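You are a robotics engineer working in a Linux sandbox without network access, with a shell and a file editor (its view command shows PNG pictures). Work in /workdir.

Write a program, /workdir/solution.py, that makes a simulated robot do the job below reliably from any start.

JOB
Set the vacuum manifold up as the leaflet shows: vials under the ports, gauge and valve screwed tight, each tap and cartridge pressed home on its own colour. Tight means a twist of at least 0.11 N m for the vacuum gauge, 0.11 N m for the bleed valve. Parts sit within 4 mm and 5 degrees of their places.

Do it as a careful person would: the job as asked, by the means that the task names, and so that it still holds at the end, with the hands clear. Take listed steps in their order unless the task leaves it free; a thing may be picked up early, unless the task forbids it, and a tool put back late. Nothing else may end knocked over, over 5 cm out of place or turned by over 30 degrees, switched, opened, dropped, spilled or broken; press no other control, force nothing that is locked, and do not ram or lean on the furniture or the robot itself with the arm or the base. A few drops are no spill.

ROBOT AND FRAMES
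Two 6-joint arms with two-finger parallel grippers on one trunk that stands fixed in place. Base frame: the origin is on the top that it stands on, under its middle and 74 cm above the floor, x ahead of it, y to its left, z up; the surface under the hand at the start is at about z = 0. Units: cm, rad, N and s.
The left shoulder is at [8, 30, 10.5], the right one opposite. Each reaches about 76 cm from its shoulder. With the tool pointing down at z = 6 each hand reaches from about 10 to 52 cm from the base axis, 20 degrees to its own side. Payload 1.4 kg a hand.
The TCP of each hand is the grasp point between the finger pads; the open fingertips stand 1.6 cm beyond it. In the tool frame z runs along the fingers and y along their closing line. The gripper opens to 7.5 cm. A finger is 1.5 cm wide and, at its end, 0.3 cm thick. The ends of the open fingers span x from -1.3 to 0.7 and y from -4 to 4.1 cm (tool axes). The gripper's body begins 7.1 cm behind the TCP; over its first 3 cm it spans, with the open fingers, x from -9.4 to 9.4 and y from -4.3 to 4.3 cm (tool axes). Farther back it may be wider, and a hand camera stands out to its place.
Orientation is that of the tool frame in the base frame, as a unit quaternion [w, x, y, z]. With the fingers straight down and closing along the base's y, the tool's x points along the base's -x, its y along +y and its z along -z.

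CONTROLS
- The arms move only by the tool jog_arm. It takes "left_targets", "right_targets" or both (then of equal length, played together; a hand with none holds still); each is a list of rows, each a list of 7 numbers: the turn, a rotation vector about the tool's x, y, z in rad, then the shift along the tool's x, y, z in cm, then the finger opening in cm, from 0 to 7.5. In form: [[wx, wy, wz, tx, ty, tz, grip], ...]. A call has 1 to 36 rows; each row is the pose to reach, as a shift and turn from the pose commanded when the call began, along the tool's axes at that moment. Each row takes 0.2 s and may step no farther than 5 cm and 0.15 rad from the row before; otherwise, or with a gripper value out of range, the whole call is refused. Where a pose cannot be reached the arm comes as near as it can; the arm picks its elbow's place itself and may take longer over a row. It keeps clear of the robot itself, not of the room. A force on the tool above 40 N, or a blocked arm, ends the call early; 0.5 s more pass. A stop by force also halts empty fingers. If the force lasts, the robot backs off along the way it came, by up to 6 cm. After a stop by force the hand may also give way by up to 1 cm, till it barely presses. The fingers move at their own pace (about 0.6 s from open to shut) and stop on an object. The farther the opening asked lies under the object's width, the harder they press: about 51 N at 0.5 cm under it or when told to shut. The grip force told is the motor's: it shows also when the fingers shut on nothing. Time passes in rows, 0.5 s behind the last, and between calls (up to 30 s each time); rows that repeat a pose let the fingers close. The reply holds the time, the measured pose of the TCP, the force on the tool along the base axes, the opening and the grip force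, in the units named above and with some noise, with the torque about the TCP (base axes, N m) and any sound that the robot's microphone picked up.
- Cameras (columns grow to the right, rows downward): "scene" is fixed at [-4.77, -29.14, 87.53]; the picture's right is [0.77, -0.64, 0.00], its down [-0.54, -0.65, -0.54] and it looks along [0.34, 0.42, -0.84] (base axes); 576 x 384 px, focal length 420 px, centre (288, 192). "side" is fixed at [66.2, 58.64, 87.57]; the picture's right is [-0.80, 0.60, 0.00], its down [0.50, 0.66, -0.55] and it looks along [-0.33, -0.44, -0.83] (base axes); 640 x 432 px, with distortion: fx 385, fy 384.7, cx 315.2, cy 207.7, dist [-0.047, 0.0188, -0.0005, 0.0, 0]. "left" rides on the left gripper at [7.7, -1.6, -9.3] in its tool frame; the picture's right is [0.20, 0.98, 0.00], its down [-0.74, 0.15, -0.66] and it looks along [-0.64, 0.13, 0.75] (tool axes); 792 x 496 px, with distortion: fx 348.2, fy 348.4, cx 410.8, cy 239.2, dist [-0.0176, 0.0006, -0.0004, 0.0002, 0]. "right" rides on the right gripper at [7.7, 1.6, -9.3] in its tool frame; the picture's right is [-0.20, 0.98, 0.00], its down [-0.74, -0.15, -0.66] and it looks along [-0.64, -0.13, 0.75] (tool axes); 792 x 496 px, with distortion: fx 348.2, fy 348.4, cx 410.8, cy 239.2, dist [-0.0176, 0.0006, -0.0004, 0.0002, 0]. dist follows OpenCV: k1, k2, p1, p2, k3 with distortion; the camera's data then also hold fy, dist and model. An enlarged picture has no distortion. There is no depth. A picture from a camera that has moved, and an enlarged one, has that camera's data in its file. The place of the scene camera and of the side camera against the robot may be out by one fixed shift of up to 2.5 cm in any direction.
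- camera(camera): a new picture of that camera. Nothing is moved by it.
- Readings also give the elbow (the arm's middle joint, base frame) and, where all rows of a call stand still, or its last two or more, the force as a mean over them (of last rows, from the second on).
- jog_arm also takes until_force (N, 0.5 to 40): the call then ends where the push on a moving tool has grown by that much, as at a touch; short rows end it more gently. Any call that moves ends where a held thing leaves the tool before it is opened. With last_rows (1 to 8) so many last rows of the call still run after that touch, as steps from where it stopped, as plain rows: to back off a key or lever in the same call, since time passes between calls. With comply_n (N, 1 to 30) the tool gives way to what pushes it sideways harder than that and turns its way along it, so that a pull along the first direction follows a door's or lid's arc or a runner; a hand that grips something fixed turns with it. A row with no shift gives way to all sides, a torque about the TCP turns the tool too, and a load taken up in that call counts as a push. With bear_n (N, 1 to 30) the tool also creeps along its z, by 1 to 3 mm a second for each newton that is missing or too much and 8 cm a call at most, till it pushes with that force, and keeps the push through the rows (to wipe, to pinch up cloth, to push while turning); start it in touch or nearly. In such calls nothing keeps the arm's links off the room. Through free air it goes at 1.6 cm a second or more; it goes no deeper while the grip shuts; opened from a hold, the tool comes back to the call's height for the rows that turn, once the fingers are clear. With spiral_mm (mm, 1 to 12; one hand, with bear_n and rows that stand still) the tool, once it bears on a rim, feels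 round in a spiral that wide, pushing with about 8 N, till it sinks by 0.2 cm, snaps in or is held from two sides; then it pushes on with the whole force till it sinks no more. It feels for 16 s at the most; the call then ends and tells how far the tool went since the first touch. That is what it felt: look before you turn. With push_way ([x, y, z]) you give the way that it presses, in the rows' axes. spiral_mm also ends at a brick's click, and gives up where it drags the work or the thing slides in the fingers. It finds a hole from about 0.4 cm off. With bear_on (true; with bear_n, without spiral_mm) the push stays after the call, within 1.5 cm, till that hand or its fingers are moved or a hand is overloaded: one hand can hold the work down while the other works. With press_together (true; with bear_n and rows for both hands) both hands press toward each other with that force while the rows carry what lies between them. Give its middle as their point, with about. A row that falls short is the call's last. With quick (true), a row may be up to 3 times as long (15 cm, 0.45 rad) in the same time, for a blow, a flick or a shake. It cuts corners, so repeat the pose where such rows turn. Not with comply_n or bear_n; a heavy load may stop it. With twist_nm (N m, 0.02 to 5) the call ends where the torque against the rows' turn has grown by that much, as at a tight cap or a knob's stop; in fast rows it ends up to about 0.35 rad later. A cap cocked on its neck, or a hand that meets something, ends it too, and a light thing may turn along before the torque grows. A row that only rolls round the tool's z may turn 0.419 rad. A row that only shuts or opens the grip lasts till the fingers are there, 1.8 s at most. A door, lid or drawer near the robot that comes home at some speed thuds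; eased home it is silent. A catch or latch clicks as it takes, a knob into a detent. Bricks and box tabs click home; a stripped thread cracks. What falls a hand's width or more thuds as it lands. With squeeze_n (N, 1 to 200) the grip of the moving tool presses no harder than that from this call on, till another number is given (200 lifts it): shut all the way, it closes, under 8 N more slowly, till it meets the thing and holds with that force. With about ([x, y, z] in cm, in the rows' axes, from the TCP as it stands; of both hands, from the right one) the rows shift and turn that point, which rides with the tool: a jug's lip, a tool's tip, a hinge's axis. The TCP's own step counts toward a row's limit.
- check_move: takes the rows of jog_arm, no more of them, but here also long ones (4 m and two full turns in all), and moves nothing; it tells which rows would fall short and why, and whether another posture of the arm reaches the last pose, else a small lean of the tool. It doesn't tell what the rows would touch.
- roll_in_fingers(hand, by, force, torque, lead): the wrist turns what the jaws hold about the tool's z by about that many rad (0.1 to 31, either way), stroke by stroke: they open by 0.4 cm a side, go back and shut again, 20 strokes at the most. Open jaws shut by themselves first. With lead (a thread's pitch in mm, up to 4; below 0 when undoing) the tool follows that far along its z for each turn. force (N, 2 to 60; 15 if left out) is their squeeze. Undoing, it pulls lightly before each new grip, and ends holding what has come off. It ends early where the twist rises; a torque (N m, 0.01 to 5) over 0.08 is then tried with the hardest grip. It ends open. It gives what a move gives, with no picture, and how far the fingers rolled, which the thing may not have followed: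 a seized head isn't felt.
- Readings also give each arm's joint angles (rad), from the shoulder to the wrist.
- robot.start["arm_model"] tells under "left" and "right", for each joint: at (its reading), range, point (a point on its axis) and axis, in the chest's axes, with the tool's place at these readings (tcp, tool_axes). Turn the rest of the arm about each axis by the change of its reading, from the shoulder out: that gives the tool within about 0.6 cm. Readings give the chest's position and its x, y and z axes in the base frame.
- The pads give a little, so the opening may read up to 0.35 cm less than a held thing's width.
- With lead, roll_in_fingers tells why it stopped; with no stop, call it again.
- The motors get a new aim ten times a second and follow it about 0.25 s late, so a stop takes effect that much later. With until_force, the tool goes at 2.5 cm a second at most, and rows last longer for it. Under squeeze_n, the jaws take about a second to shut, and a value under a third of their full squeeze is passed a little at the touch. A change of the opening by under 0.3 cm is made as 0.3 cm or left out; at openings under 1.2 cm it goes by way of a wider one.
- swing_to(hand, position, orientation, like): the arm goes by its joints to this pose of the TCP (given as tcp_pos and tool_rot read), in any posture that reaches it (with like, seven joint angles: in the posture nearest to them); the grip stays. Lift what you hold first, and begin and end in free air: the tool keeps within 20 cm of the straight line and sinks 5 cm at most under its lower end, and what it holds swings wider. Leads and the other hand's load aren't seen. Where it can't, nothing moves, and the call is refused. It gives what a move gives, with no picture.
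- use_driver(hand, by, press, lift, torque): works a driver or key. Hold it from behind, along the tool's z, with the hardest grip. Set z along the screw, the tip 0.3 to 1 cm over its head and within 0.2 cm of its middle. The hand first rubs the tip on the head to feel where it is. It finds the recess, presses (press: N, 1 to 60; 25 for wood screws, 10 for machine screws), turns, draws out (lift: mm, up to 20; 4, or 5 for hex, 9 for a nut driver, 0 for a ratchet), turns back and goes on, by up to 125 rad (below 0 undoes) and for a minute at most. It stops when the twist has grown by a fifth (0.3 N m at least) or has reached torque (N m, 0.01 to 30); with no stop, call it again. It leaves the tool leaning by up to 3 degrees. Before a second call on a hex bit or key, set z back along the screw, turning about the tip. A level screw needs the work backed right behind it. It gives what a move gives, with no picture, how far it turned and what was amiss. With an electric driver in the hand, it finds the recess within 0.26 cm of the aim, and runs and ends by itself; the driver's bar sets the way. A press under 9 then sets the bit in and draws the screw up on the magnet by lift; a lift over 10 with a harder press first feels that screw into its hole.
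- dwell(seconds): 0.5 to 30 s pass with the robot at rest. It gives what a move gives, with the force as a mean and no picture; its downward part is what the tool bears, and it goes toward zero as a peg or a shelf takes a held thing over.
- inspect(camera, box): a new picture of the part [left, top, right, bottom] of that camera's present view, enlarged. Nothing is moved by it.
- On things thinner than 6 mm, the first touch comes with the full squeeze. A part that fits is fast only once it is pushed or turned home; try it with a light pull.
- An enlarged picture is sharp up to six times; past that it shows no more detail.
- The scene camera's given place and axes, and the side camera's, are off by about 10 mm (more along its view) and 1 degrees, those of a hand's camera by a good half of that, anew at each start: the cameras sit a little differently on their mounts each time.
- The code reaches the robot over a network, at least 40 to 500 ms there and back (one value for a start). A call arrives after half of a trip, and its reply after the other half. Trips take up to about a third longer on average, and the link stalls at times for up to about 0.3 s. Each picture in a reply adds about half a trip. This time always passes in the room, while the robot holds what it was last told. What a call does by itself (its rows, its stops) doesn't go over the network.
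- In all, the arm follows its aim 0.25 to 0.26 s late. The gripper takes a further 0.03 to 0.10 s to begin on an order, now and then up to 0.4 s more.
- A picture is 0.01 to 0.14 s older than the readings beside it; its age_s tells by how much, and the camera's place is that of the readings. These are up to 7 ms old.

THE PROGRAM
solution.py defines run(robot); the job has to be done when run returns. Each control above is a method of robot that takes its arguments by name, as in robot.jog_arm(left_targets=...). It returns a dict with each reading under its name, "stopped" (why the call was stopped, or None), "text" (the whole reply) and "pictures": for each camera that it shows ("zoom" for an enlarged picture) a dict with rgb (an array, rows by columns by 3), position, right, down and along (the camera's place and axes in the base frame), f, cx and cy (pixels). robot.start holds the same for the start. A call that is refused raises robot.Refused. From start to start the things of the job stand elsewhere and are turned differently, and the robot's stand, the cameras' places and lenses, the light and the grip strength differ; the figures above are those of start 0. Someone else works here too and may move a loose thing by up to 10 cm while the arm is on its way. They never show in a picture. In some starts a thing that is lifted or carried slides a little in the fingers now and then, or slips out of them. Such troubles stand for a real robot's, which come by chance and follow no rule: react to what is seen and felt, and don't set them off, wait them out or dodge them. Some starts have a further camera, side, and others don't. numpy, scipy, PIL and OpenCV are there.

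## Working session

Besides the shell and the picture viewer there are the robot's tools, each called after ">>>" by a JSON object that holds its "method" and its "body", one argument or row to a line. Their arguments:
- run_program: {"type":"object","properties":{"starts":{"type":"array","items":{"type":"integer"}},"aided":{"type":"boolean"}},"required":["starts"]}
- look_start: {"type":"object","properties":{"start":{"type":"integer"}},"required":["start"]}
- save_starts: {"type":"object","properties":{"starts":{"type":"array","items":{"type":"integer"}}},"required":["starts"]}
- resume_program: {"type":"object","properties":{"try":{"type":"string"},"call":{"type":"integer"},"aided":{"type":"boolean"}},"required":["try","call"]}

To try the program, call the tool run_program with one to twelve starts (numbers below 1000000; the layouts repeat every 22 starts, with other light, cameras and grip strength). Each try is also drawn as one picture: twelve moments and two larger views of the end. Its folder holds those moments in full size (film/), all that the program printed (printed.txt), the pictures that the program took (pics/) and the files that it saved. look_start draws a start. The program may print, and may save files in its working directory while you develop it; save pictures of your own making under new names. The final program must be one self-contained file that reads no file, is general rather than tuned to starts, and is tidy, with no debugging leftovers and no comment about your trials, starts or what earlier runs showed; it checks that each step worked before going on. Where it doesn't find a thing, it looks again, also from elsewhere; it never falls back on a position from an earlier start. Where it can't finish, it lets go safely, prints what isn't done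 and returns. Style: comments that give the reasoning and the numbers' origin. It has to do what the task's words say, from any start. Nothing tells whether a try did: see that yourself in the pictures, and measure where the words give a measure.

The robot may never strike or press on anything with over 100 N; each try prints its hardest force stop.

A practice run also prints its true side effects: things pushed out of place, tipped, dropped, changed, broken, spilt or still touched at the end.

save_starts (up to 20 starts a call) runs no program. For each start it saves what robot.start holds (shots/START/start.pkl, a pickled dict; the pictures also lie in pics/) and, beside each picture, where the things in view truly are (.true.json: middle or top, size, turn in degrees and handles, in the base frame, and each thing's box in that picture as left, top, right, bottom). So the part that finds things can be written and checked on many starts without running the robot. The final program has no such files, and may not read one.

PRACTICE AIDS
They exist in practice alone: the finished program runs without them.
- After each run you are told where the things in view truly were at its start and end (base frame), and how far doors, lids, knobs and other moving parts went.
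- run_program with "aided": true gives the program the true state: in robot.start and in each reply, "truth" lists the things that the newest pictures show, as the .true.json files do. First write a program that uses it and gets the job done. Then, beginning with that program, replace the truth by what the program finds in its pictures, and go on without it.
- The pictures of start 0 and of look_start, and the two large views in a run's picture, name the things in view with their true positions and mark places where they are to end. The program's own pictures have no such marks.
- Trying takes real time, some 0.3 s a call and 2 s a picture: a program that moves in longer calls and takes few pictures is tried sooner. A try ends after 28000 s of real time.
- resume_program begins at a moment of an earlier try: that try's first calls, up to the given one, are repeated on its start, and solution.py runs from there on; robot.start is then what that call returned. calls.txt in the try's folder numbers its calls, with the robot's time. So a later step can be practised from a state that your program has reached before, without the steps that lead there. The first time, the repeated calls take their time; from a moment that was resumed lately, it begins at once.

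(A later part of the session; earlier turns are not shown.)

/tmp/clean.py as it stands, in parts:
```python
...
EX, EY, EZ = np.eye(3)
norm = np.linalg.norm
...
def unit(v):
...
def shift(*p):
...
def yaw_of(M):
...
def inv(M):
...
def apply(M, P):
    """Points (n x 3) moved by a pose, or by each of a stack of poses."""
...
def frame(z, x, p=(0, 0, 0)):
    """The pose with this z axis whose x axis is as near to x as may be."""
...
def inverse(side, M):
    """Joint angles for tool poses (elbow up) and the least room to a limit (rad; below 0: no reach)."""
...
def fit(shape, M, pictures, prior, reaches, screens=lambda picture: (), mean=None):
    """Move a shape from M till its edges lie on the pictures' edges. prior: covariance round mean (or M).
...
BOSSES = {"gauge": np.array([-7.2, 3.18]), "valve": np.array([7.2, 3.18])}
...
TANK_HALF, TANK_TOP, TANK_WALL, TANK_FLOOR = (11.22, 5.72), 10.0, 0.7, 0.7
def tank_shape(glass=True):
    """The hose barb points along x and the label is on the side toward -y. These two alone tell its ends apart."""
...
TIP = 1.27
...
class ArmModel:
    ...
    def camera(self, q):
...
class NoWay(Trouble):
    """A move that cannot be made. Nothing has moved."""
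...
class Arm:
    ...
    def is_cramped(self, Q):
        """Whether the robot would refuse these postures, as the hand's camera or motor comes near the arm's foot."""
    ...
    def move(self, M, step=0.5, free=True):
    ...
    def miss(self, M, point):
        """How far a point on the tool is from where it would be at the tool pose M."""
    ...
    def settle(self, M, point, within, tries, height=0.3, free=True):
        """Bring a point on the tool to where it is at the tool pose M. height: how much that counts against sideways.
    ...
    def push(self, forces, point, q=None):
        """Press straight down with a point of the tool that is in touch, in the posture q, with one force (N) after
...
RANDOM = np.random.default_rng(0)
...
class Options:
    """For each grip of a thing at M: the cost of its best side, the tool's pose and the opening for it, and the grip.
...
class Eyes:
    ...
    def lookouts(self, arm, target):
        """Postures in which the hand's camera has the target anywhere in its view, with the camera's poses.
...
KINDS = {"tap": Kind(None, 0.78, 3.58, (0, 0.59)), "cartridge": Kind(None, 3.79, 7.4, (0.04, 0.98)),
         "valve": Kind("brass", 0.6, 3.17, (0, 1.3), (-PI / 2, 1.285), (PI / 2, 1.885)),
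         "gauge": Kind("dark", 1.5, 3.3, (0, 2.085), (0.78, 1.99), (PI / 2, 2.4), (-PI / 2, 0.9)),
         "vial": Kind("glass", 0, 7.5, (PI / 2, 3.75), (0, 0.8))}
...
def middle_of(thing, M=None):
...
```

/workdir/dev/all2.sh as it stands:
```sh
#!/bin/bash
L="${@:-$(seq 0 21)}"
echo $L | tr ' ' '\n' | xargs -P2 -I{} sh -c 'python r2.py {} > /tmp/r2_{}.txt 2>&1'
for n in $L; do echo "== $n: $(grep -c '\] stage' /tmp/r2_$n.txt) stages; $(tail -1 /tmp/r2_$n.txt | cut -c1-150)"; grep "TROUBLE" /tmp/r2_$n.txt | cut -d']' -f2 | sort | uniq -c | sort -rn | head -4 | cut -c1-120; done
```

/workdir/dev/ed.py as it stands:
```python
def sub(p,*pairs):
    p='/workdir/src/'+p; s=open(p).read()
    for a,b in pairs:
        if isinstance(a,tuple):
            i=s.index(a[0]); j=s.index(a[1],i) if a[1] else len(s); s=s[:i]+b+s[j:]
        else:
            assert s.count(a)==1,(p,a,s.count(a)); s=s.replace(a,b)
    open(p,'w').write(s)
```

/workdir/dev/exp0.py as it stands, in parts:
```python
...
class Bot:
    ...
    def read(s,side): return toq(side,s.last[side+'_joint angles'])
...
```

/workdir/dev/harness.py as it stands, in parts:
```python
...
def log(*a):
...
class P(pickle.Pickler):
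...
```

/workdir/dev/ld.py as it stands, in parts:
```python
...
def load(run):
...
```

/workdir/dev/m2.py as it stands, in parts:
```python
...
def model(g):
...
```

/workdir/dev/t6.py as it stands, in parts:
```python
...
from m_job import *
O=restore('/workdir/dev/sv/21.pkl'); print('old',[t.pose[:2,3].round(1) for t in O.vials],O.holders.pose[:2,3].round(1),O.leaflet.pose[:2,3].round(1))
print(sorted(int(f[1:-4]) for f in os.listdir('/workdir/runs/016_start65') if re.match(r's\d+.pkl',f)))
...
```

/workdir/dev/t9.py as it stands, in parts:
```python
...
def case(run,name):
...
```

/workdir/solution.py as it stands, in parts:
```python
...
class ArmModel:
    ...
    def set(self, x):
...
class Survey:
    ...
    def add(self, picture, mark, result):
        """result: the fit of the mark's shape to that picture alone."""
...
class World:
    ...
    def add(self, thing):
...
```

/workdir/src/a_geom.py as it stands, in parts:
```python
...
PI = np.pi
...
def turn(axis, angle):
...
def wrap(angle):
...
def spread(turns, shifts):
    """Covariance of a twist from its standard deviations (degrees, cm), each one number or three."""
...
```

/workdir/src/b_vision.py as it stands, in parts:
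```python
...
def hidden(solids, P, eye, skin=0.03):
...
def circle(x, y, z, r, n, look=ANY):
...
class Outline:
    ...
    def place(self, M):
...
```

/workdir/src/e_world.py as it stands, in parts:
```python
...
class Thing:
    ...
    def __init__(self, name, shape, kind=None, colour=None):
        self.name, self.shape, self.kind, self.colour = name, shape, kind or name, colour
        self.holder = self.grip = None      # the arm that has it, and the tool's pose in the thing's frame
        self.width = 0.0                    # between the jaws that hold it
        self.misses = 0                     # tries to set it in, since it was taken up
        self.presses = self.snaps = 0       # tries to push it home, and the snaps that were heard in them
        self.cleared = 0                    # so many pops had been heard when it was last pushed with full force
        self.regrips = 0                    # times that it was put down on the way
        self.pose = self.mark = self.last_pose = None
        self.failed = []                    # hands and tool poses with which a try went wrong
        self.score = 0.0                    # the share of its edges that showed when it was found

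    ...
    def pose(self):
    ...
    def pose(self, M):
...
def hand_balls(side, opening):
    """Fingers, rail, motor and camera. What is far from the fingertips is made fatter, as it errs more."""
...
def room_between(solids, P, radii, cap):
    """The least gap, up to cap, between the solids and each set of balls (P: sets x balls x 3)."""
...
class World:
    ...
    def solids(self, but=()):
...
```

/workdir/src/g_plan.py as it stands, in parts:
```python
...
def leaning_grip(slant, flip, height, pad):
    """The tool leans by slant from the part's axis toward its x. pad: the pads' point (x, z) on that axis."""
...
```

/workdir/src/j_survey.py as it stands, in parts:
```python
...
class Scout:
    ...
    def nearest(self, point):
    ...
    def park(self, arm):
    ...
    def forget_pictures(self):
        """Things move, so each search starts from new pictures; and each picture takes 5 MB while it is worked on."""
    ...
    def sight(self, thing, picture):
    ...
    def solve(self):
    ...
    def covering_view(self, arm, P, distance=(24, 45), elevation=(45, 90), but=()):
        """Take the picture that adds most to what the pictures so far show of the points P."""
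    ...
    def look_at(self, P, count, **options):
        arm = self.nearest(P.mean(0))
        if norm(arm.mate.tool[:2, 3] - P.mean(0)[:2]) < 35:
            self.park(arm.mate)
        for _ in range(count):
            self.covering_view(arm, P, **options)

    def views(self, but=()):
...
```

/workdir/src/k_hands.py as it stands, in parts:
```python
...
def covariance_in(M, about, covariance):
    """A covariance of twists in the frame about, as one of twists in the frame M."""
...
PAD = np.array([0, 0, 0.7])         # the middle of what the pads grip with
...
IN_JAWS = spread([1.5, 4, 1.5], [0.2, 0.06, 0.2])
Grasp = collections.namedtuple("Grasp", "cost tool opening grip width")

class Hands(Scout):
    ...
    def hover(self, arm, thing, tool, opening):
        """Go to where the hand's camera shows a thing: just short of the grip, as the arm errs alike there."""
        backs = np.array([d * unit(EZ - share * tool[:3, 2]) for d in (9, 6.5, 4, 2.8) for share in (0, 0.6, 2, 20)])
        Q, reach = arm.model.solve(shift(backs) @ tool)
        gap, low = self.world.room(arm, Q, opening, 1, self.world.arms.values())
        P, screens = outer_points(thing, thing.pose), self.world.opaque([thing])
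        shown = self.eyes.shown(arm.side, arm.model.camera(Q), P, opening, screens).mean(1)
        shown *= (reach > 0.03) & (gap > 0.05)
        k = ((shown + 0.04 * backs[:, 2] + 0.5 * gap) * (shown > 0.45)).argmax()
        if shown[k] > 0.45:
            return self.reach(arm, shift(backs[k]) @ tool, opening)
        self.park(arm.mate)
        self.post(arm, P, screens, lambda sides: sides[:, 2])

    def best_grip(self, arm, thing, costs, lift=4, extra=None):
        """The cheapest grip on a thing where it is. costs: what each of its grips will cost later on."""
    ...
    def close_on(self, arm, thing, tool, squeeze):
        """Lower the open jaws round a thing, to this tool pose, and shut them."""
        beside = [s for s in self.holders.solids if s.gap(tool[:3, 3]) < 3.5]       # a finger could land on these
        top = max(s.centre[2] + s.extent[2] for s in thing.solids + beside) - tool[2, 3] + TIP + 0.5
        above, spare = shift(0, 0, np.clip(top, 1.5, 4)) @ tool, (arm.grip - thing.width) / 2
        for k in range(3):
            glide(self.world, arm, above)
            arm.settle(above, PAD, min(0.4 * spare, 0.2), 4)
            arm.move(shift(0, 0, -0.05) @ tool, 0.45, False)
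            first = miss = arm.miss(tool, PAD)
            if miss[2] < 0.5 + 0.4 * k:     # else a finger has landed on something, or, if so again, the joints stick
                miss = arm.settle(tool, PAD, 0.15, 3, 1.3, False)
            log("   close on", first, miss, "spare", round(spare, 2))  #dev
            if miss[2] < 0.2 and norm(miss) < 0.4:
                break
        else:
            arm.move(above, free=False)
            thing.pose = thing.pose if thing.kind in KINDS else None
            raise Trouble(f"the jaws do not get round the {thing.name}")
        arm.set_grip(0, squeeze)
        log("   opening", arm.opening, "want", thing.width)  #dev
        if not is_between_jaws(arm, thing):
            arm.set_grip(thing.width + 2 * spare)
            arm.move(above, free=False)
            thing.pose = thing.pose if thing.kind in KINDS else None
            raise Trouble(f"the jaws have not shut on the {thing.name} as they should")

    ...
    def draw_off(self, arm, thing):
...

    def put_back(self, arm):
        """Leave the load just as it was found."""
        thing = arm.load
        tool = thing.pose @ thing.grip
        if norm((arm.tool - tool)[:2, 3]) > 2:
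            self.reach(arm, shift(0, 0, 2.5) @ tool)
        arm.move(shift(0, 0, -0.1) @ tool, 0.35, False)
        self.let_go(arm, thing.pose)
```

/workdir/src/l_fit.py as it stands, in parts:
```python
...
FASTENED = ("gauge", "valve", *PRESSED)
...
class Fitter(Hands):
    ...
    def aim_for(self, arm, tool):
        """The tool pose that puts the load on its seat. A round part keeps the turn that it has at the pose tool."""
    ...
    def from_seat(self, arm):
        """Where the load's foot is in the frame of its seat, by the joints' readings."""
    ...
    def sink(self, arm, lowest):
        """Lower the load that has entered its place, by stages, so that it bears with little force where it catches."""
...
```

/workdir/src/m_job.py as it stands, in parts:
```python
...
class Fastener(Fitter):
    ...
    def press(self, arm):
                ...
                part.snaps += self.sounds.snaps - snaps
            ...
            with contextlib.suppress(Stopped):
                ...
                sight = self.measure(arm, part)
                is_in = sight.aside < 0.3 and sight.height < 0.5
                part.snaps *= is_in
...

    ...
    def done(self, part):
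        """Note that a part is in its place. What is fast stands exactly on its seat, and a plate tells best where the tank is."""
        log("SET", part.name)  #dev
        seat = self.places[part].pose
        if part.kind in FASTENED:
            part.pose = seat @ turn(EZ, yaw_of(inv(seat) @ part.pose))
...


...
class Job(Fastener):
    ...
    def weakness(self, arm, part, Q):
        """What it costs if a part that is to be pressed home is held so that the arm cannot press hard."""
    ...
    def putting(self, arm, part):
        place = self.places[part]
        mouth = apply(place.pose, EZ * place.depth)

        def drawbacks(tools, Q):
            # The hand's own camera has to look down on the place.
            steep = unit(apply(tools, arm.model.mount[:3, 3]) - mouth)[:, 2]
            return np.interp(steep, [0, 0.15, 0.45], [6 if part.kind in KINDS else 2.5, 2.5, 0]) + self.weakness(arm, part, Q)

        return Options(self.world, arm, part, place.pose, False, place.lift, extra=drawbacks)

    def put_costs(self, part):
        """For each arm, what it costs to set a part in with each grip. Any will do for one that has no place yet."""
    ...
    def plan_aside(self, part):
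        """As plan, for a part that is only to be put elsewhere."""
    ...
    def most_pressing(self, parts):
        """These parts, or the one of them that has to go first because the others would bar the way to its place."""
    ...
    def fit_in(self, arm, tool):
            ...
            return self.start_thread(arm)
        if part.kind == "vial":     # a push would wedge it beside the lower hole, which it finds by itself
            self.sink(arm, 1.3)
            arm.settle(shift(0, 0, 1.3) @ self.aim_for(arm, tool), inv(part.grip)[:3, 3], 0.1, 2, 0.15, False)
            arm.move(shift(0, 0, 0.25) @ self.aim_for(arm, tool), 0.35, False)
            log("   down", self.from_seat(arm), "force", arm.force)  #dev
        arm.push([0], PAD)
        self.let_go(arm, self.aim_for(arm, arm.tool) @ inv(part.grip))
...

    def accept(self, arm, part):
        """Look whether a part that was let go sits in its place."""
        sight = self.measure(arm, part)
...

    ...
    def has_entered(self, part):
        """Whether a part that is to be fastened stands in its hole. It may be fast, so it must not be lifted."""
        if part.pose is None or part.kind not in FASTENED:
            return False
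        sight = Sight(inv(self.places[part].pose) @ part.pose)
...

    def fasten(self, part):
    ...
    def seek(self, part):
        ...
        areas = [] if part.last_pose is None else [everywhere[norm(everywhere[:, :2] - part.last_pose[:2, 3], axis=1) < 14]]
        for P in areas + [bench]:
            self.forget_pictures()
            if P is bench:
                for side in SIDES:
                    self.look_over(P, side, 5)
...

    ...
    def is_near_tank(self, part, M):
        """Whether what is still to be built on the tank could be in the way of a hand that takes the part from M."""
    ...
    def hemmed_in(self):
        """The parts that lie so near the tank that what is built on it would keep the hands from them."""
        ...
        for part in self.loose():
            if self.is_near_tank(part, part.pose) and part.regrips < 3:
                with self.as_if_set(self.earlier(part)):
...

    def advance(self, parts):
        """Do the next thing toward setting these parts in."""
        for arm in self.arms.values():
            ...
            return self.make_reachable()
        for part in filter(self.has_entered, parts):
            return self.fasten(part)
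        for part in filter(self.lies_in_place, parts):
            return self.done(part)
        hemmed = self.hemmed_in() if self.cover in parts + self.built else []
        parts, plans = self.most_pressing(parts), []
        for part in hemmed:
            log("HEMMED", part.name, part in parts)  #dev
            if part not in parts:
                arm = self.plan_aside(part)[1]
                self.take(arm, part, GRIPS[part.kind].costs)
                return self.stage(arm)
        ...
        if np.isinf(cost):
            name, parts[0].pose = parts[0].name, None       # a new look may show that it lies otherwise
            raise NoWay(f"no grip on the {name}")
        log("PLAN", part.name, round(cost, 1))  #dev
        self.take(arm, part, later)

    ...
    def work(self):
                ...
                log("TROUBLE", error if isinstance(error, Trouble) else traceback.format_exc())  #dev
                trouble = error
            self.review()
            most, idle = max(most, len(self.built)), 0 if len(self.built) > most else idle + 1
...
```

```bash
cd /workdir/src; sed -n 140,153p b_vision.py; cat > /tmp/e1.py <<'EOF'
import sys; sys.path.insert(0,'/workdir/dev')
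from ed import sub
sub('e_world.py',("""        self.regrips = 0                    # times that it was put down on the way
""","""        self.regrips = 0                    # times that it was put down on the way
        self.stuck = 0                      # times that no grip on it was found
"""))
sub('k_hands.py',("""    def put_back(self, arm):
""","""    def sweeps(self, arm, thing, way):
        \"\"\"Tool poses from which the fingertips can sweep a thing along way, and their costs. They had best come down
        behind it, side by side. Where there is no room for that, they bear on its top and drag it.\"\"\"
        ahead, middle, count = unit(way), middle_of(thing) * [1, 1, 0], 2500
        tail = ((middle - apply(thing.pose, thing.balls[:, :3])) @ ahead + thing.balls[:, 3]).max()
        down, back = unit(RANDOM.normal(-EZ, [0.9, 0.9, 0.2], (count, 3))), RANDOM.uniform(0, tail + 1.5, count)
        tools = frame(down, RANDOM.normal(size=(count, 3)), middle - np.outer(back, ahead) + 0.55 * EZ - TIP * down)
        tools = tools[(inverse(arm.side, tools)[1] > 0) & (np.abs(tools[:, 2, 1]) < 0.5)][:500]
        before = inverse(arm.side, tools)[0]
        for step in (2.5 * EZ, *np.outer(np.linspace(0, 1, 5), way), way + 2.5 * EZ):
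            if len(tools):
                Q, reach = arm.model.solve(shift(step) @ tools, 2)
                gap, low = self.world.room(arm, Q, RAKE, 0.5, [thing, *self.arms.values()])
                free = (reach > 0.04) & (gap > 0.2) & (low > 0.1) & ~arm.is_cramped(Q) & (np.abs(Q - before).max(1) < 0.5)
                tools, before = tools[free], Q[free]
        balls = hand_balls(arm.side, RAKE)
        gap, aloft = (room_between(thing.solids, apply(shift(0, 0, z) @ tools, balls[:, :3]), balls[:, 3], 0.5) for z in (0, 2.5))
        costs = np.interp(gap, [-0.4, 0, 0.4], [3, 4, 0]) + 2 * np.abs(tools[:, :3, 1] @ ahead) + 3 * np.abs(tools[:, 2, 1])
        return tools, np.where(aloft > 0.2, costs + 1 + tools[:, 2, 2], np.inf)

    def sweep(self, arm, thing, tool, way):
        \"\"\"A round thing rolls as it likes, so it has to be looked for afterwards.\"\"\"
        above = shift(0, 0, 2.5) @ tool
        self.reach(arm, above, RAKE)
        arm.settle(above, TIP * EZ, 0.15, 3)
        try:
            arm.move(tool, 0.4, False)
            arm.move(shift(way) @ tool, 0.35, False)
        finally:
            thing.pose = shift(way) @ thing.pose
            self.draw_off(arm, thing)

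    def put_back(self, arm):
"""),("""Grasp = collections""","""RAKE = 0.8          # the opening with which the fingertips sweep a part along: no part's body passes between them
Grasp = collections"""))
sub('m_job.py',
("is_in = sight.aside < 0.3 and sight.height < 0.5","is_in = bool(sight.found or part.snaps) and sight.aside < 0.3 and sight.height < 0.5"),
(("        mouth = apply(place.pose, EZ * place.depth)\n","        return Options(self.world, arm, part, place.pose, False"),
'''        mouth = apply(place.pose, EZ * place.depth)
        screens = [s for t in self.built if t.kind in FASTENED and t is not place.base and t is not part for s in t.solids]

        def drawbacks(tools, Q):
            # The hand's own camera has to look down on the place, past the parts that stand round it.
            eyes = apply(tools, arm.model.mount[:3, 3])
            flatness = np.interp(unit(eyes - mouth)[:, 2], [0, 0.15, 0.45], [6 if part.kind in KINDS else 2.5, 2.5, 0])
            return flatness + 2 * hidden(screens, eyes, mouth + EZ) + self.weakness(arm, part, Q)

'''),
(("        if part.kind == \"vial\":     # a push would","        arm.push([0], PAD)"),
'''        if part.kind == "vial":
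            self.lower_vial(arm, tool)
'''),
("""    def accept(self, arm, part):
""",'''    def lower_vial(self, arm, tool):
        """A push would wedge it beside the hole in the rack's middle plate. A free arm rests up to 0.8 cm too high as well,
        but then reads less than 5 N: the two signs together tell that the vial has caught."""
        self.sink(arm, 1.3)
        aside = np.zeros(3)
        for k in range(4):
            aim = shift(aside) @ self.aim_for(arm, tool)
            if k:
                arm.move(shift(0, 0, 2) @ aim, 0.35, False)
            arm.settle(shift(0, 0, 1.3) @ aim, inv(arm.load.grip)[:3, 3], 0.1, 2, 0.15, False)
            arm.move(shift(0, 0, 0.25) @ aim, 0.35, False)
            log("   down", self.from_seat(arm), "force", arm.force)  #dev
            if self.from_seat(arm)[2] < 0.6 or arm.force[2] < 5.5:
                return
            # The plate pushes the foot back toward the hole; later tries feel round.
            aside = 0.25 * unit(arm.force * [1, 1, 0] * (k == 0) + 2 * circle(0, 0, 0, 1, 3)[k % 3, :3] * (k > 0) + 1e-3 * EX)

    def accept(self, arm, part):
'''),
("""        if part.pose is None or part.kind not in FASTENED:
""","""        if part.pose is None or part.kind not in FASTENED or self.places[part].base not in self.built:
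"""),
("""        for P in areas + [bench]:
            self.forget_pictures()
            if P is bench:
""","""        for P in areas + [everywhere]:
            self.forget_pictures()
            if P is everywhere:
"""),
("if self.is_near_tank(part, part.pose) and part.regrips < 3:","if self.is_near_tank(part, part.pose) and part.regrips < 3 and len(part.failed) < 6 and not self.has_entered(part):"),
(("        for part in filter(self.has_entered, parts):","        for part in hemmed:"),
'''        for part in filter(self.lies_in_place, parts):
            return self.done(part)
        entered = list(filter(self.has_entered, parts))
        hemmed = self.hemmed_in() if self.cover in parts + self.built else []
        # Screwing drags the manifold about, so what lies close to it is moved away first.
        if entered and not (hemmed and entered[0].kind in BOSSES):
            return self.fasten(entered[0])
        parts, plans = [] if entered else self.most_pressing(parts), []
'''),
(("            name, parts[0].pose = parts[0].name, None","        log(\"PLAN\""),
'''            return self.rake_out(min(parts, key=lambda part: part.stuck))
'''),
("""    def advance(self, parts):
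""",'''    def rake_out(self, part):
        """There is no grip on this part. A new look may show that it lies otherwise; if not, it is swept to a better place."""
        before, others, choices = part.pose, self.world.fixed + self.world.solids([part]), []
        part.stuck += 1
        try:
            for way in np.vstack([circle(0, 0, 0, far, 14)[:, :3] for far in (3, 6)]) if part.stuck > 1 and part.kind in KINDS else ():
                swept = apply(shift(np.outer([0.3, 0.6, 1], way)) @ before, part.balls[:, :3])
                if room_between(others, swept, part.balls[:, 3], 1).min() < -0.15 or before[2, 3] > 4:
                    continue
                sweeps = [(cost, arm, tool) for arm in self.arms.values() for tool, cost in zip(*self.sweeps(arm, part, way))]
                cost, arm, tool = min(sweeps, key=lambda sweep: sweep[0], default=(np.inf, None, None))
                if np.isfinite(cost):
                    part.pose = shift(way) @ before
                    # Where no sweep is enough, the one that gains most room will do for a start.
                    room = min(s.gap(middle_of(part)) for s in others)
                    choices.append((cost + min(self.plan_aside(part)[0], 20) - 0.5 * min(room, 10), arm, tool, way))
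                    part.pose = before
            log("RAKE", part.name, [(round(c[0], 1), c[1].side, c[3].round(1)) for c in sorted(choices, key=lambda c: c[0])[:4]])  #dev
            if not choices:
                raise NoWay(f"no grip on the {part.name}")
            _, arm, tool, way = min(choices, key=lambda choice: choice[0])
            self.sweep(arm, part, tool, way)
        finally:
            part.pose = None

    def advance(self, parts):
'''),
("""        log("SET", part.name)  #dev
""","""        log("SET", part.name)  #dev
        print(f"The {part.name} is in its place.")
"""),
("""                trouble = error
""","""                print("Trying anew:", error)
                trouble = error
"""))
sub('j_survey.py',("""        arm = self.nearest(P.mean(0))
        if norm(arm.mate.tool[:2, 3] - P.mean(0)[:2]) < 35:
            self.park(arm.mate)
        for _ in range(count):
            self.covering_view(arm, P, **options)
""","""        \"\"\"Picture the points P with the nearer hand, or with the other one if the nearer finds no way.\"\"\"
        had, nearer = len(self.pictures), self.nearest(P.mean(0))
        for arm in (nearer, nearer.mate):
            if len(self.pictures) == had:
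                if norm(arm.mate.tool[:2, 3] - P.mean(0)[:2]) < 35:
                    self.park(arm.mate)
                for _ in range(count):
                    self.covering_view(arm, P, **options)
"""))
EOF
python /tmp/e1.py; cd ../dev; cat > t10.py <<'EOF'
from t9 import *
import time
for run,name in (('018_start90','red cartridge'),('018_start80','blue tap'),('017_start76','purple cartridge')):
    S,p=case(run,name); print(run,middle_of(p),p.pose[:3,2]); p.stuck=1
    def sweep(arm,thing,tool,way):
        print(' sweep',arm.side,way,'tip',apply(tool,TIP*EZ),'z',tool[:3,2],'y',tool[:3,1],'gap',room_between(thing.solids,apply(tool[None],hand_balls(arm.side,RAKE)[:,:3]),hand_balls(arm.side,RAKE)[:,3],1))
        thing.pose=shift(way)@thing.pose; print('  then',S.plan_aside(thing)[0])
    S.sweep=sweep; t=time.time()
    try: S.rake_out(p)
    except Trouble as e: print(e)
    print(time.time()-t)
EOF
python t10.py 2>&1 | tail -30
```

```text
def free_sight(solids, P, eye, skin=0.03):
    """What share of the way from eye to each point is free."""
    out, ray = np.ones(len(P)), P - eye
    length = np.maximum((ray * ray).sum(1), 1e-9)
    for s in solids:
        to = s.centre - eye
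        along = ray @ to
        t = np.clip(along / length, 0, out)
        near = np.flatnonzero(to @ to - t * (2 * along - t * length) < s.radius ** 2)
        if len(near):
            out[near] = np.minimum(out[near], s.entry(P[near], eye, skin))
    return out


018_start90 [ 12.57 -29.64   0.9 ] [ 0.17 -0.98  0.05]
[0 t0 c3 p0] RAKE red cartridge [(np.float64(2.7), 'right', array([5.8, 1.3, 0. ])), (np.float64(3.0), 'right', array([4.7, 3.7, 0. ])), (np.float64(3.3), 'right', array([ 2.6, -5.4,  0. ])), (np.float64(4.1), 'right', array([ 4.7, -3.7,  0. ]))]
 sweep right [5.85 1.34 0.  ] tip [ 12.44 -29.68   0.55] z [-0.43  0.   -0.9 ] y [ 0.46  0.86 -0.22] gap [-0.88]
  then 1.275433778783789
2.7005083560943604
018_start80 [45.42  6.    0.64] [-1.  0. -0.]
[0 t0 c5 p0] RAKE blue tap []
no grip on the blue tap
1.4759180545806885
017_start76 [53.18 10.68  1.  ] [ 0.98 -0.2   0.02]
[0 t0 c8 p0] RAKE purple cartridge [(np.float64(5.7), 'left', array([2.6, 5.4, 0. ])), (np.float64(6.1), 'left', array([ 2.6, -5.4,  0. ])), (np.float64(6.8), 'left', array([-0., -3.,  0.])), (np.float64(6.8), 'left', array([-2.3, -1.9,  0. ]))]
 sweep left [2.6  5.41 0.  ] tip [51.84  7.89  0.55] z [ 0.24 -0.19 -0.95] y [-0.96  0.08 -0.26] gap [0.34]
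  then 4.903958982382507
3.6902101039886475
```

```bash
cd /workdir/dev; cat > t11.py <<'EOF'
from t9 import *
S,p=case('018_start80','blue tap')
others=S.world.fixed+S.world.solids([p]); before=p.pose
print('tank',S.tank.pose[:3,3],np.degrees(yaw_of(S.tank.pose)),'holders',S.holders.pose[:3,3],'leaflet',S.leaflet.pose[:3,3])
for t in S.world.things.values():
    if t is not p and t.solids:
        g=min(s.gap(middle_of(p)) for s in t.solids)
        if g<14: print(t.name,round(float(g),1), t.pose[:3,3])
for way in np.vstack([circle(0,0,0,far,14)[:,:3] for far in (3,6)]):
    swept=apply(shift(np.outer([0.3,0.6,1],way))@before,p.balls[:,:3])
    r=room_between(others,swept,p.balls[:,3],1).min()
    out=[]
    if r>-0.15:
        for arm in S.arms.values():
            T,c=S.sweeps(arm,p,way); out.append((len(T),round(float(c.min(initial=99)),1)))
    print(way.round(1),round(r,2),out)
import cv2
img=np.full((700,700,3),255,np.uint8)
X,Y=np.meshgrid(np.linspace(25,65,140),np.linspace(-14,26,140))
for z,col in ((0.6,(200,200,200)),(3,(150,150,150)),(9,(100,100,250)),(14,(0,0,200))):
    P=np.c_[X.ravel(),Y.ravel(),np.full(X.size,z)]; g=np.min([s.gap(P) for s in others],0)
    for x,y,_ in P[g<0.1]: cv2.circle(img,(int((26-y)*17.5),int((65-x)*17.5)),2,col,-1)
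for x,y,_ in apply(before,p.balls[:,:3]): cv2.circle(img,(int((26-y)*17.5),int((65-x)*17.5)),6,(255,0,0),-1)
cv2.imwrite('../v/a.png',img)
EOF
python t11.py 2>&1 | tail -45
```

```text
tank [34.7  12.31  0.04] -66.54434808757546 holders [ 38.88 -10.95   0.01] leaflet [56.93 13.97  0.02]
holders 3.3 [ 38.88 -10.95   0.01]
leaflet 11.6 [56.93 13.97  0.02]
rack 2.5 [34.7  12.31  0.69]
cover 7.7 [34.7  12.32  7.99]
tank 1.6 [34.7  12.31  0.04]
vial 3 13.2 [32.45 11.34  1.31]
vial 4 10.8 [34.    7.97  1.27]
vial 5 9.2 [35.59  4.45  1.08]
valve 11.9 [40.47  6.97 11.66]
red cartridge 12.1 [ 41.52 -11.51   0.17]
purple cartridge 7.5 [44.99 -1.47  1.  ]
[2.9 0.7 0. ] 1.0 [(0, 99.0), (0, 99.0)]
[2.3 1.9 0. ] 0.96 [(0, 99.0), (0, 99.0)]
[1.3 2.7 0. ] 0.08 [(0, 99.0), (0, 99.0)]
[0. 3. 0.] -0.27 []
[-1.3  2.7  0. ] -0.02 [(0, 99.0), (0, 99.0)]
[-2.3  1.9  0. ] -0.82 []
[-2.9  0.7  0. ] -0.78 []
[-2.9 -0.7  0. ] -0.72 []
[-2.3 -1.9  0. ] -0.86 []
[-1.3 -2.7  0. ] -0.86 []
[-0. -3.  0.] -0.44 []
[ 1.3 -2.7  0. ] 0.2 [(1, 5.1), (0, 99.0)]
[ 2.3 -1.9  0. ] 0.59 [(0, 99.0), (0, 99.0)]
[ 2.9 -0.7  0. ] 0.89 [(0, 99.0), (0, 99.0)]
[5.8 1.3 0. ] 1.0 [(0, 99.0), (0, 99.0)]
[4.7 3.7 0. ] 0.73 [(0, 99.0), (0, 99.0)]
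[2.6 5.4 0. ] -0.45 []
[0. 6. 0.] -1.23 []
[-2.6  5.4  0. ] -1.24 []
[-4.7  3.7  0. ] -0.8 []
[-5.8  1.3  0. ] -0.78 []
[-5.8 -1.3  0. ] -0.6 []
[-4.7 -3.7  0. ] -0.75 []
[-2.6 -5.4  0. ] -0.86 []
[-0. -6.  0.] -0.94 []
[ 2.6 -5.4  0. ] -0.44 []
[ 4.7 -3.7  0. ] 1.0 [(0, 99.0), (0, 99.0)]
[ 5.8 -1.3  0. ] 1.0 [(0, 99.0), (0, 99.0)]
```

View /workdir/v/a.png

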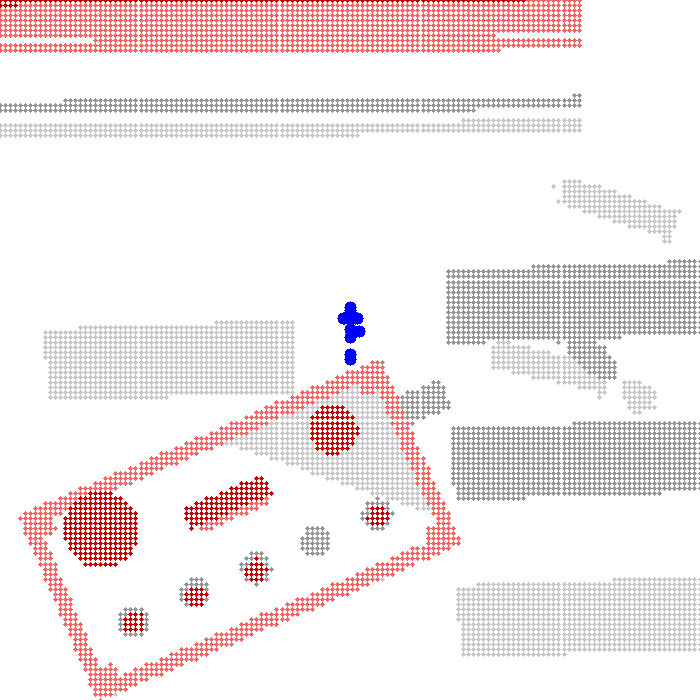

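```bash
cd /workdir/src; cat > /tmp/e2.py <<'EOF'
import sys; sys.path.insert(0,'/workdir/dev')
from ed import sub
sub('k_hands.py',(("    def sweeps(self, arm, thing, way):","        before = inverse(arm.side, tools)[0]"),
'''    def rakes(self, arm, thing):
        """Of many random tool poses with the fingertips at a thing's middle, those that have most room."""
        down = unit(RANDOM.normal(-EZ, [0.9, 0.9, 0.2], (20000, 3)))
        tools = frame(down, RANDOM.normal(size=down.shape), middle_of(thing) * [1, 1, 0] + 0.55 * EZ - TIP * down)
        tools = tools[(inverse(arm.side, tools)[1] > -0.05) & (np.abs(tools[:, 2, 1]) < 0.6)]
        if not len(tools):
            return tools
        Q = arm.model.solve(tools, 2)[0]
        gap, low = self.world.room(arm, Q, RAKE, 1.5, [thing, *self.arms.values()])
        return tools[np.argsort(3 * (low < 0.1) + 3 * arm.is_cramped(Q) - gap, kind="stable")[:200]]

    def sweeps(self, arm, thing, rakes, way):
        """Tool poses from which the fingertips can sweep a thing along way, and their costs. They had best come down
        behind it, side by side. Where there is no room for that, they bear on its top and drag it."""
        ahead, rakes = unit(way), np.vstack([rakes, rakes])
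        tail = ((middle_of(thing) - apply(thing.pose, thing.balls[:, :3])) @ ahead + thing.balls[:, 3]).max()
        tools = shift(np.outer(RANDOM.uniform(-tail - 1.5, 0, len(rakes)), ahead)) @ rakes
'''),
("(gap > 0.2) & (low > 0.1) & ~arm","(gap > 0.1) & (low > 0.1) & ~arm"))
sub('m_job.py',
("""        before, others, choices = part.pose, self.world.fixed + self.world.solids([part]), []
        part.stuck += 1
        try:
            for way in np.vstack([circle(0, 0, 0, far, 14)[:, :3] for far in (3, 6)]) if part.stuck > 1 and part.kind in KINDS else ():
""","""        before, others, choices = part.pose, self.world.fixed + self.world.solids([part]), []
        part.stuck += 1
        try:
            if part.stuck == 1 or part.kind not in KINDS or before[2, 3] > 4:
                raise NoWay(f"no grip on the {part.name}")
            rakes = {arm: self.rakes(arm, part) for arm in self.arms.values()}
            for way in np.vstack([circle(0, 0, 0, far, 14)[:, :3] for far in (2, 4, 6)]):
"""),
(" < -0.15 or before[2, 3] > 4:"," < -0.15:"),
("for arm in self.arms.values() for tool, cost in zip(*self.sweeps(arm, part, way))]","for arm in rakes for tool, cost in zip(*self.sweeps(arm, part, rakes[arm], way))]"),
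("""                raise NoWay(f"no grip on the {part.name}")
            _, arm, tool, way""","""                raise NoWay(f"the {part.name} cannot be got at")
            _, arm, tool, way"""))
EOF
python /tmp/e2.py; cd ../dev; python t10.py 2>&1 | tail -30
```

```text
018_start90 [ 12.57 -29.64   0.9 ] [ 0.17 -0.98  0.05]
[0 t0 c7 p0] RAKE red cartridge [(np.float64(2.1), 'right', array([ 5.8, -1.3,  0. ])), (np.float64(2.2), 'right', array([ 4.7, -3.7,  0. ])), (np.float64(2.6), 'right', array([5.8, 1.3, 0. ])), (np.float64(2.9), 'right', array([4.7, 3.7, 0. ]))]
 sweep right [ 5.85 -1.34  0.  ] tip [ 12.55 -29.64   0.55] z [-0.31 -0.38 -0.87] y [ 0.2   0.87 -0.45] gap [-0.83]
  then 1.2935362222878777
5.740236282348633
018_start80 [45.42  6.    0.64] [-1.  0. -0.]
[0 t0 c14 p0] RAKE blue tap [(np.float64(5.3), 'left', array([4.7, 3.7, 0. ])), (np.float64(7.0), 'left', array([3.9, 0.9, 0. ])), (np.float64(10.9), 'left', array([ 1.9, -0.4,  0. ])), (np.float64(14.4), 'left', array([ 0.9, -1.8,  0. ]))]
 sweep left [4.69 3.74 0.  ] tip [45.26  5.87  0.55] z [-0.11 -0.29 -0.95] y [-0.83  0.56 -0.08] gap [-0.59]
  then 3.143661807495362
6.271777868270874
017_start76 [53.18 10.68  1.  ] [ 0.98 -0.2   0.02]
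[0 t0 c26 p0] RAKE purple cartridge [(np.float64(4.1), 'left', array([2.6, 5.4, 0. ])), (np.float64(5.8), 'left', array([-0.9, -1.8,  0. ])), (np.float64(5.8), 'left', array([-0., -2.,  0.])), (np.float64(5.9), 'left', array([ 2.6, -5.4,  0. ]))]
 sweep left [2.6  5.41 0.  ] tip [51.69  7.59  0.55] z [ 0.04 -0.17 -0.98] y [-0.94  0.32 -0.09] gap [0.58]
  then 4.903958982382507
11.783838510513306
```

```bash
cd /workdir/src; cat > /tmp/e3.py <<'EOF'
import sys; sys.path.insert(0,'/workdir/dev')
from ed import sub
sub('k_hands.py',("""        costs = np.interp(gap, [-0.4, 0, 0.4], [3, 4, 0]) + 2 *""","""        rolls = norm(np.cross(ahead, thing.pose[:3, 2]))        # dragged across its axis, it rolls out from under them
        costs = np.interp(gap, [0, 0.4], [2 + 6 * rolls, 0]) + 2 *"""))
EOF
python /tmp/e3.py; cd ../dev; python t10.py 2>&1 | tail -30; cat ../runs/01[78]_start*/log.txt | grep TROUBLE | cut -d']' -f2- | sed -E 's/(red|blue|green|yellow|purple|orange) //; s/vial [0-9]/vial/; s/[0-9.]+/N/g' | cut -c1-110 | sort | uniq -c | sort -rn | head -30; (./all2.sh > /tmp/all2.txt 2>&1 &)
```

```text
018_start90 [ 12.57 -29.64   0.9 ] [ 0.17 -0.98  0.05]
[0 t0 c7 p0] RAKE red cartridge [(np.float64(4.0), 'right', array([ 1.7, -3.6,  0. ])), (np.float64(4.3), 'right', array([ 2.6, -5.4,  0. ])), (np.float64(4.5), 'right', array([-0., -6.,  0.])), (np.float64(4.5), 'right', array([-0., -4.,  0.]))]
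 sweep right [ 1.74 -3.6   0.  ] tip [ 12.3  -29.08   0.55] z [-0.35  0.42 -0.84] y [ 0.86  0.49 -0.11] gap [-0.72]
  then 1.434817596469409
5.827595472335815
018_start80 [45.42  6.    0.64] [-1.  0. -0.]
[0 t0 c14 p0] RAKE blue tap [(np.float64(7.3), 'left', array([3.9, 0.9, 0. ])), (np.float64(8.0), 'left', array([4.7, 3.7, 0. ])), (np.float64(11.3), 'left', array([ 1.9, -0.4,  0. ])), (np.float64(18.8), 'left', array([ 0.9, -1.8,  0. ]))]
 sweep left [3.9  0.89 0.  ] tip [45.34  5.98  0.55] z [-0.09 -0.39 -0.92] y [-0.79  0.59 -0.17] gap [-0.68]
  then 3.921414173615171
6.121614456176758
017_start76 [53.18 10.68  1.  ] [ 0.98 -0.2   0.02]
[0 t0 c26 p0] RAKE purple cartridge [(np.float64(4.1), 'left', array([2.6, 5.4, 0. ])), (np.float64(5.8), 'left', array([-0.9, -1.8,  0. ])), (np.float64(5.8), 'left', array([-0., -2.,  0.])), (np.float64(5.9), 'left', array([ 2.6, -5.4,  0. ]))]
 sweep left [2.6  5.41 0.  ] tip [51.69  7.59  0.55] z [ 0.04 -0.17 -0.98] y [-0.94  0.32 -0.09] gap [0.58]
  then 4.903958982382507
11.577756881713867
     28  TROUBLE no grip on the cartridge
     13  TROUBLE the jaws do not get round the cartridge
     11  TROUBLE the jaws have not shut on the tap as they should
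     10  TROUBLE no grip on the tap
      8  TROUBLE the left arm stopped: stopped in row N (left hand): the held thing left the tool; the commanded pose 
      6  TROUBLE the tap was not found
      6  TROUBLE the tap does not go in
      6  TROUBLE the jaws do not get round the tap
      5  TROUBLE the tap is not where it was seen
      5  TROUBLE the manifold is not where it was seen
      4  TROUBLE the right arm cannot reach there
      4  TROUBLE the rack is not where it was seen
      4  TROUBLE the manifold was not found
      4  TROUBLE the left arm stopped: short by N cm and N rad
      3  TROUBLE the right arm stopped: short by N cm and N rad
      3  TROUBLE the left arm cannot reach there
      3  TROUBLE the jaws have not shut on the valve
      3  TROUBLE the cover does not go in
      3  TROUBLE the cartridge is not where it was seen
      2  TROUBLE the tap does not sit in its place
      2  TROUBLE the right arm stopped: stopped in row N (right hand): the held thing left the tool; the commanded pos
      2  TROUBLE the rack does not sit in its place
      2  TROUBLE the jaws have not shut on the cartridge as they should
      2  TROUBLE the cartridge does not go in
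      1  TROUBLE the valve is not where it was seen
      1  TROUBLE the valve does not stand in its boss
      1  TROUBLE the right arm stopped: stopped in row N (right hand): the force on the tool passed its limit at N N (
      1  TROUBLE the left arm stopped: stopped in row N (left hand): the force on the tool passed its limit at N N (th
      1  TROUBLE the jaws have not shut on the valve as they should
      1  TROUBLE the jaws have not shut on the rack as they should
```

```bash
cd /workdir/dev; python build.py; cat > lint.py <<'EOF'
import ast,builtins,sys,re
src=open('/workdir/solution.py').read(); T=ast.parse(src)
top=set(dir(builtins))
for n in T.body:
    if isinstance(n,(ast.FunctionDef,ast.ClassDef)): top.add(n.name)
    elif isinstance(n,(ast.Import,ast.ImportFrom)): top|={(a.asname or a.name).split('.')[0] for a in n.names}
    else: top|={x.id for x in ast.walk(n) if isinstance(x,ast.Name) and isinstance(x.ctx,ast.Store)}
loads={x.id for x in ast.walk(T) if isinstance(x,ast.Name) and isinstance(x.ctx,ast.Load)}
attrs={x.attr for x in ast.walk(T) if isinstance(x,ast.Attribute) and isinstance(x.ctx,ast.Load)}
print('unused top',sorted(top-set(dir(builtins))-loads))
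print('unused attr',sorted({x.attr for x in ast.walk(T) if isinstance(x,ast.Attribute) and isinstance(x.ctx,ast.Store)}-attrs))
def funcs(n):
    for c in n.body:
        if isinstance(c,ast.FunctionDef): yield c
        elif isinstance(c,ast.ClassDef):
            for f in funcs(c):
                if f.name not in attrs and not f.name.startswith('__'): print('unused method',f.name)
                yield f
for f in funcs(T):
    st={x.id for x in ast.walk(f) if isinstance(x,ast.Name) and isinstance(x.ctx,ast.Store)}
    args={a.arg for x in ast.walk(f) if isinstance(x,ast.arguments) for a in x.args+x.kwonlyargs+[y for y in (x.vararg,x.kwarg) if y]}
    inner={x.name for x in ast.walk(f) if isinstance(x,(ast.FunctionDef,ast.ExceptHandler)) and x.name}
    ld={x.id for x in ast.walk(f) if isinstance(x,ast.Name) and isinstance(x.ctx,ast.Load)}
    if st-ld-{'_'}: print('unused local',f.name,st-ld-{'_'})
    if args-ld-{'self'}: print('unused arg',f.name,args-ld-{'self'})
    if ld-st-args-inner-top: print('UNDEFINED',f.name,ld-st-args-inner-top)
print('long lines',[(i+1,len(l)) for i,l in enumerate(src.split('\n')) if len(l)>135])
EOF
python lint.py; sed -n 1,50p ../solution.py; grep -n -i -E "trial|start [0-9]|earlier run|debug|#dev|harness|STATE|open\(" ../solution.py | head
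```

```text
twice: set() lines 3604
unused top ['_', 'run', 'wrap']
unused attr []
unused arg fit {'picture'}
unused arg find_pattern {'p'}
unused arg tank_guesses {'yaw'}
unused arg sight {'p'}
unused arg sought {'p'}
unused local hover {'low'}
unused arg grasp {'tools'}
unused local close_on {'first'}
unused arg make_reachable {'Q'}
long lines [(1487, 142), (1910, 136), (2449, 147), (2458, 138), (2593, 143), (3252, 136)]
"""Sets the vacuum manifold up as its leaflet shows: rack, vials, cover, gauge and valve, taps, cartridges.

The arms' readings are some degrees off, so the program first calibrates both arms and their cameras on the things
on the bench, and finds each part by fitting its shape to the edges in those pictures. Each part is then looked at
again before it is gripped, lined up over its place with both hands' cameras, set in, fastened and checked.
Units: cm, rad, N.
"""
import collections
import contextlib
import functools
import itertools
import os
import re
os.environ.setdefault("OPENBLAS_NUM_THREADS", "1")      # the matrices are small: threads only cost time

import cv2
import numpy as np
from scipy import fft, ndimage
from scipy.optimize import least_squares
from scipy.spatial.transform import Rotation

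cv2.setNumThreads(1)
PI = np.pi
EX, EY, EZ = np.eye(3)
norm = np.linalg.norm


# ======================================================================================
# Poses (4 x 4, cm). A twist is [turn x y z, shift x y z]. All of it works on stacks too.
# ======================================================================================

def unit(v):
    v = np.asarray(v, float)
    return v / np.maximum(norm(v, axis=-1, keepdims=True), 1e-12)


def skew(v):
    v = np.asarray(v, float)
    S = np.zeros(v.shape[:-1] + (3, 3))
    S[..., 2, 1], S[..., 0, 2], S[..., 1, 0] = v[..., 0], v[..., 1], v[..., 2]
    return S - np.swapaxes(S, -1, -2)


def rot(v):
    """Rotation matrix of a rotation vector."""
    v = np.asarray(v, float)
    angle = norm(v, axis=-1)[..., None, None]
    S = skew(unit(v))
    return np.eye(3) + np.sin(angle) * S + (1 - np.cos(angle)) * (S @ S)
```

```bash
cd /workdir/src; grep -n "def wrap" -B2 -A4 *.py; grep -n "wrap(" *.py ../dev/harness.py ../dev/r2.py | head; grep -n "yaw" i_find.py | head -12; for n in 1487 1910 2449 2458 2593 3252; do sed -n ${n}p ../solution.py; done; cat /tmp/all2.txt
```

```text
a_geom.py-66-
a_geom.py-67-
a_geom.py:68:def wrap(angle):
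a_geom.py-69-    return (angle + PI) % (2 * PI) - PI
a_geom.py-70-
a_geom.py-71-
a_geom.py-72-def inv(M):
a_geom.py:68:def wrap(angle):
88:def matches(maps, step, points, weights, count, yaws):
90:    weights(yaw): those of the points."""
94:    for yaw in yaws:
96:        np.add.at(kernel, tuple(np.round(points @ rot(yaw * EZ)[:2, :2].T / step).astype(int).T), weights(yaw))
98:        best, turns = np.maximum(best, merit), np.where(merit > best, np.float32(yaw), turns)
102:def edge_guesses(views, planes, size, edges, step, yaws):
107:            for merit, n, M in matches(maps, step, edges[:, :2], lambda yaw: np.exp(2j * (angles + yaw)), 3, yaws)]
111:    return [M @ turn(EZ, yaw) for M in guesses for yaw in (0, PI)]
145:    found = matches(field[None], 0.5, np.vstack(rings), lambda yaw: signs, 2, np.radians(np.arange(0, 180, 3)))
            rows += [(turn(EZ, k * PI / 2) @ shift(0, TANK_HALF[1 - k % 2] - TANK_WALL / 2, 0) @ leaning_grip(slant, flip, tops[0], (0, 0.3)),
            result.score = (result.score + fit(tank_shape(False), result.pose, pictures, spread(0.01, 0.01), [0.15], screens).score) / 2
                move, stiff = (inv(M) @ guess)[:3, 3], np.linalg.inv(covariance_in(shift(middle_of(thing, M)) @ pose(M[:3, :3]), M, prior)[3:, 3:])
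        Q, cameras = (np.concatenate([[now], new]) for now, new in zip((arm.q, arm.model.camera(arm.q)), self.eyes.lookouts(arm, middle)))
            Q, reach = arm.model.solve(shift(np.outer(np.linspace(0.4, np.clip(top, 2, 5), 8), unit(EZ - share * arm.tool[:3, 2]))) @ arm.tool)
                    grasp = self.best_grip(arm, tank, costs, 2, lambda tools, Q: 99 * (inverse(arm.side, shift(way) @ tools)[1] < 0.07))
```

```bash
cd /workdir/src; grep -n -A1 "rows += \[(turn(EZ, k \* PI / 2) @ shift(0, TANK_HALF" g_plan.py | cut -c1-30; cat > /tmp/e4.py <<'EOF'
import sys; sys.path.insert(0,'/workdir/dev')
from ed import sub
sub('a_geom.py',(("def wrap(angle):","def inv(M):"),""))
sub('g_plan.py',(("            rows += [(turn(EZ, k * PI / 2) @ shift(0, TANK_HALF[1","            continue\n        if radius is None"),
"""            walls = [turn(EZ, k * PI / 2) @ shift(0, TANK_HALF[1 - k % 2] - TANK_WALL / 2, 0) for k in range(4)]
            rows += [(wall @ leaning_grip(slant, flip, tops[0], (0, 0.3)), TANK_WALL, slant, slant)
                     for wall in walls for slant in np.radians([0, 15, 30])]
"""))
sub('i_find.py',("""            result.score = (result.score + fit(tank_shape(False), result.pose, pictures, spread(0.01, 0.01), [0.15], screens).score) / 2
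""","""            fittings = fit(tank_shape(False), result.pose, pictures, spread(0.01, 0.01), [0.15], screens)
            result.score = (result.score + fittings.score) / 2
"""))
sub('k_hands.py',
("""                move, stiff = (inv(M) @ guess)[:3, 3], np.linalg.inv(covariance_in(shift(middle_of(thing, M)) @ pose(M[:3, :3]), M, prior)[3:, 3:])
""","""                move, middle = (inv(M) @ guess)[:3, 3], shift(middle_of(thing, M)) @ pose(M[:3, :3])
                stiff = np.linalg.inv(covariance_in(middle, M, prior)[3:, 3:])
"""),
("""        Q, cameras = (np.concatenate([[now], new]) for now, new in zip((arm.q, arm.model.camera(arm.q)), self.eyes.lookouts(arm, middle)))
""","""        Q, cameras = self.eyes.lookouts(arm, middle)
        Q, cameras = np.concatenate([[arm.q], Q]), np.concatenate([[arm.model.camera(arm.q)], cameras])
"""),
("""            Q, reach = arm.model.solve(shift(np.outer(np.linspace(0.4, np.clip(top, 2, 5), 8), unit(EZ - share * arm.tool[:3, 2]))) @ arm.tool)
""","""            way = unit(EZ - share * arm.tool[:3, 2])
            Q, reach = arm.model.solve(shift(np.outer(np.linspace(0.4, np.clip(top, 2, 5), 8), way)) @ arm.tool)
"""),
("        gap, low = self.world.room(arm, Q, opening, 1, self.world.arms.values())\n","        gap = self.world.room(arm, Q, opening, 1, self.world.arms.values())[0]\n"),
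("            first = miss = arm.miss(tool, PAD)\n","            miss = arm.miss(tool, PAD)\n            first = miss  #dev\n"))
sub('m_job.py',("""                    grasp = self.best_grip(arm, tank, costs, 2, lambda tools, Q: 99 * (inverse(arm.side, shift(way) @ tools)[1] < 0.07))
""","""                    grasp = self.best_grip(arm, tank, costs, 2,
                                           lambda tools, _: 99 * (inverse(arm.side, shift(way) @ tools)[1] < 0.07))
"""))
EOF
python /tmp/e4.py; cd ../dev; python build.py; python lint.py; grep -n "fittings" ../src/i_find.py; sed -n '/^def fit_big/,/^def /p' ../src/i_find.py
```

```text
162:            rows += [(turn
163-                      TANK
twice: set() lines 3606
unused top ['_', 'run']
unused attr []
unused arg fit {'picture'}
unused arg find_pattern {'p'}
unused arg tank_guesses {'yaw'}
unused arg sight {'p'}
unused arg sought {'p'}
unused arg grasp {'tools'}
unused arg make_reachable {'_'}
long lines []
159:            fittings = fit(tank_shape(False), result.pose, pictures, spread(0.01, 0.01), [0.15], screens)
160:            result.score = (result.score + fittings.score) / 2
def fit_big(thing, guesses, views, world, level=True):
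    """The best fit of a thing from several guesses. Which way round it stands shows only once the fit is close."""
    def screens(picture):
        return world.screens(picture, [thing])

    def fitted(M):
        pictures = [v.picture for v in best_views(views, M[:3, 3] + 4 * EZ, 10)]
        prior = spread([0.05, 0.05, 3], [1, 1, 0.02]) if level else spread([8, 6, 3], 1)
        result = fit(thing.shape, M, pictures, prior, narrowing(2 if thing.kind == "leaflet" else 1, 0.15), screens)
        if thing.kind == "tank":
            fittings = fit(tank_shape(False), result.pose, pictures, spread(0.01, 0.01), [0.15], screens)
            result.score = (result.score + fittings.score) / 2
        result.score -= 20 / max(result.seen, 20)
        return result

    best = max(map(fitted, guesses), key=lambda r: r.score, default=Fit(None, None, 0, 0))
    # A glass wall has several edges side by side, and a fit may have caught on the wrong one.
    steps = [[0, 0, 0]] + [way * 0.7 for way in (EX, EY, -EX, -EY) if thing.kind == "tank"]
    again = both_ways(best.pose @ shift(step) for step in steps) if best.pose is not None and thing.kind != "leaflet" else []
    return max([best, *map(fitted, again)], key=lambda r: r.score)


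# ------------------------------------------------------------------------------- parts

class Kind:
    """paint: what gives it away (None: its colour), from low to high along its axis.
    rests: for each way to rest on the bench, the slope of its axis and the height of the paint's middle."""

    def __init__(self, paint, low, high, *rests):
        self.paint, self.low, self.high, self.rests = paint, low, high, np.array(rests)
        self.middle = (low + high) / 2
        self.poses = [shift(0, 0, height) @ turn(EY, PI / 2 - slope) @ shift(0, 0, -self.middle) for slope, height in rests]


KINDS = {"tap": Kind(None, 0.78, 3.58, (0, 0.59)), "cartridge": Kind(None, 3.79, 7.4, (0.04, 0.98)),
         "valve": Kind("brass", 0.6, 3.17, (0, 1.3), (-PI / 2, 1.285), (PI / 2, 1.885)),
         "gauge": Kind("dark", 1.5, 3.3, (0, 2.085), (0.78, 1.99), (PI / 2, 2.4), (-PI / 2, 0.9)),
         "vial": Kind("glass", 0, 7.5, (PI / 2, 3.75), (0, 0.8))}
SURE = 0.56     # a true fit finds 50 to 80 % of the edges, and one of a wrong part seldom over 45 %


def middle_of(thing, M=None):
```

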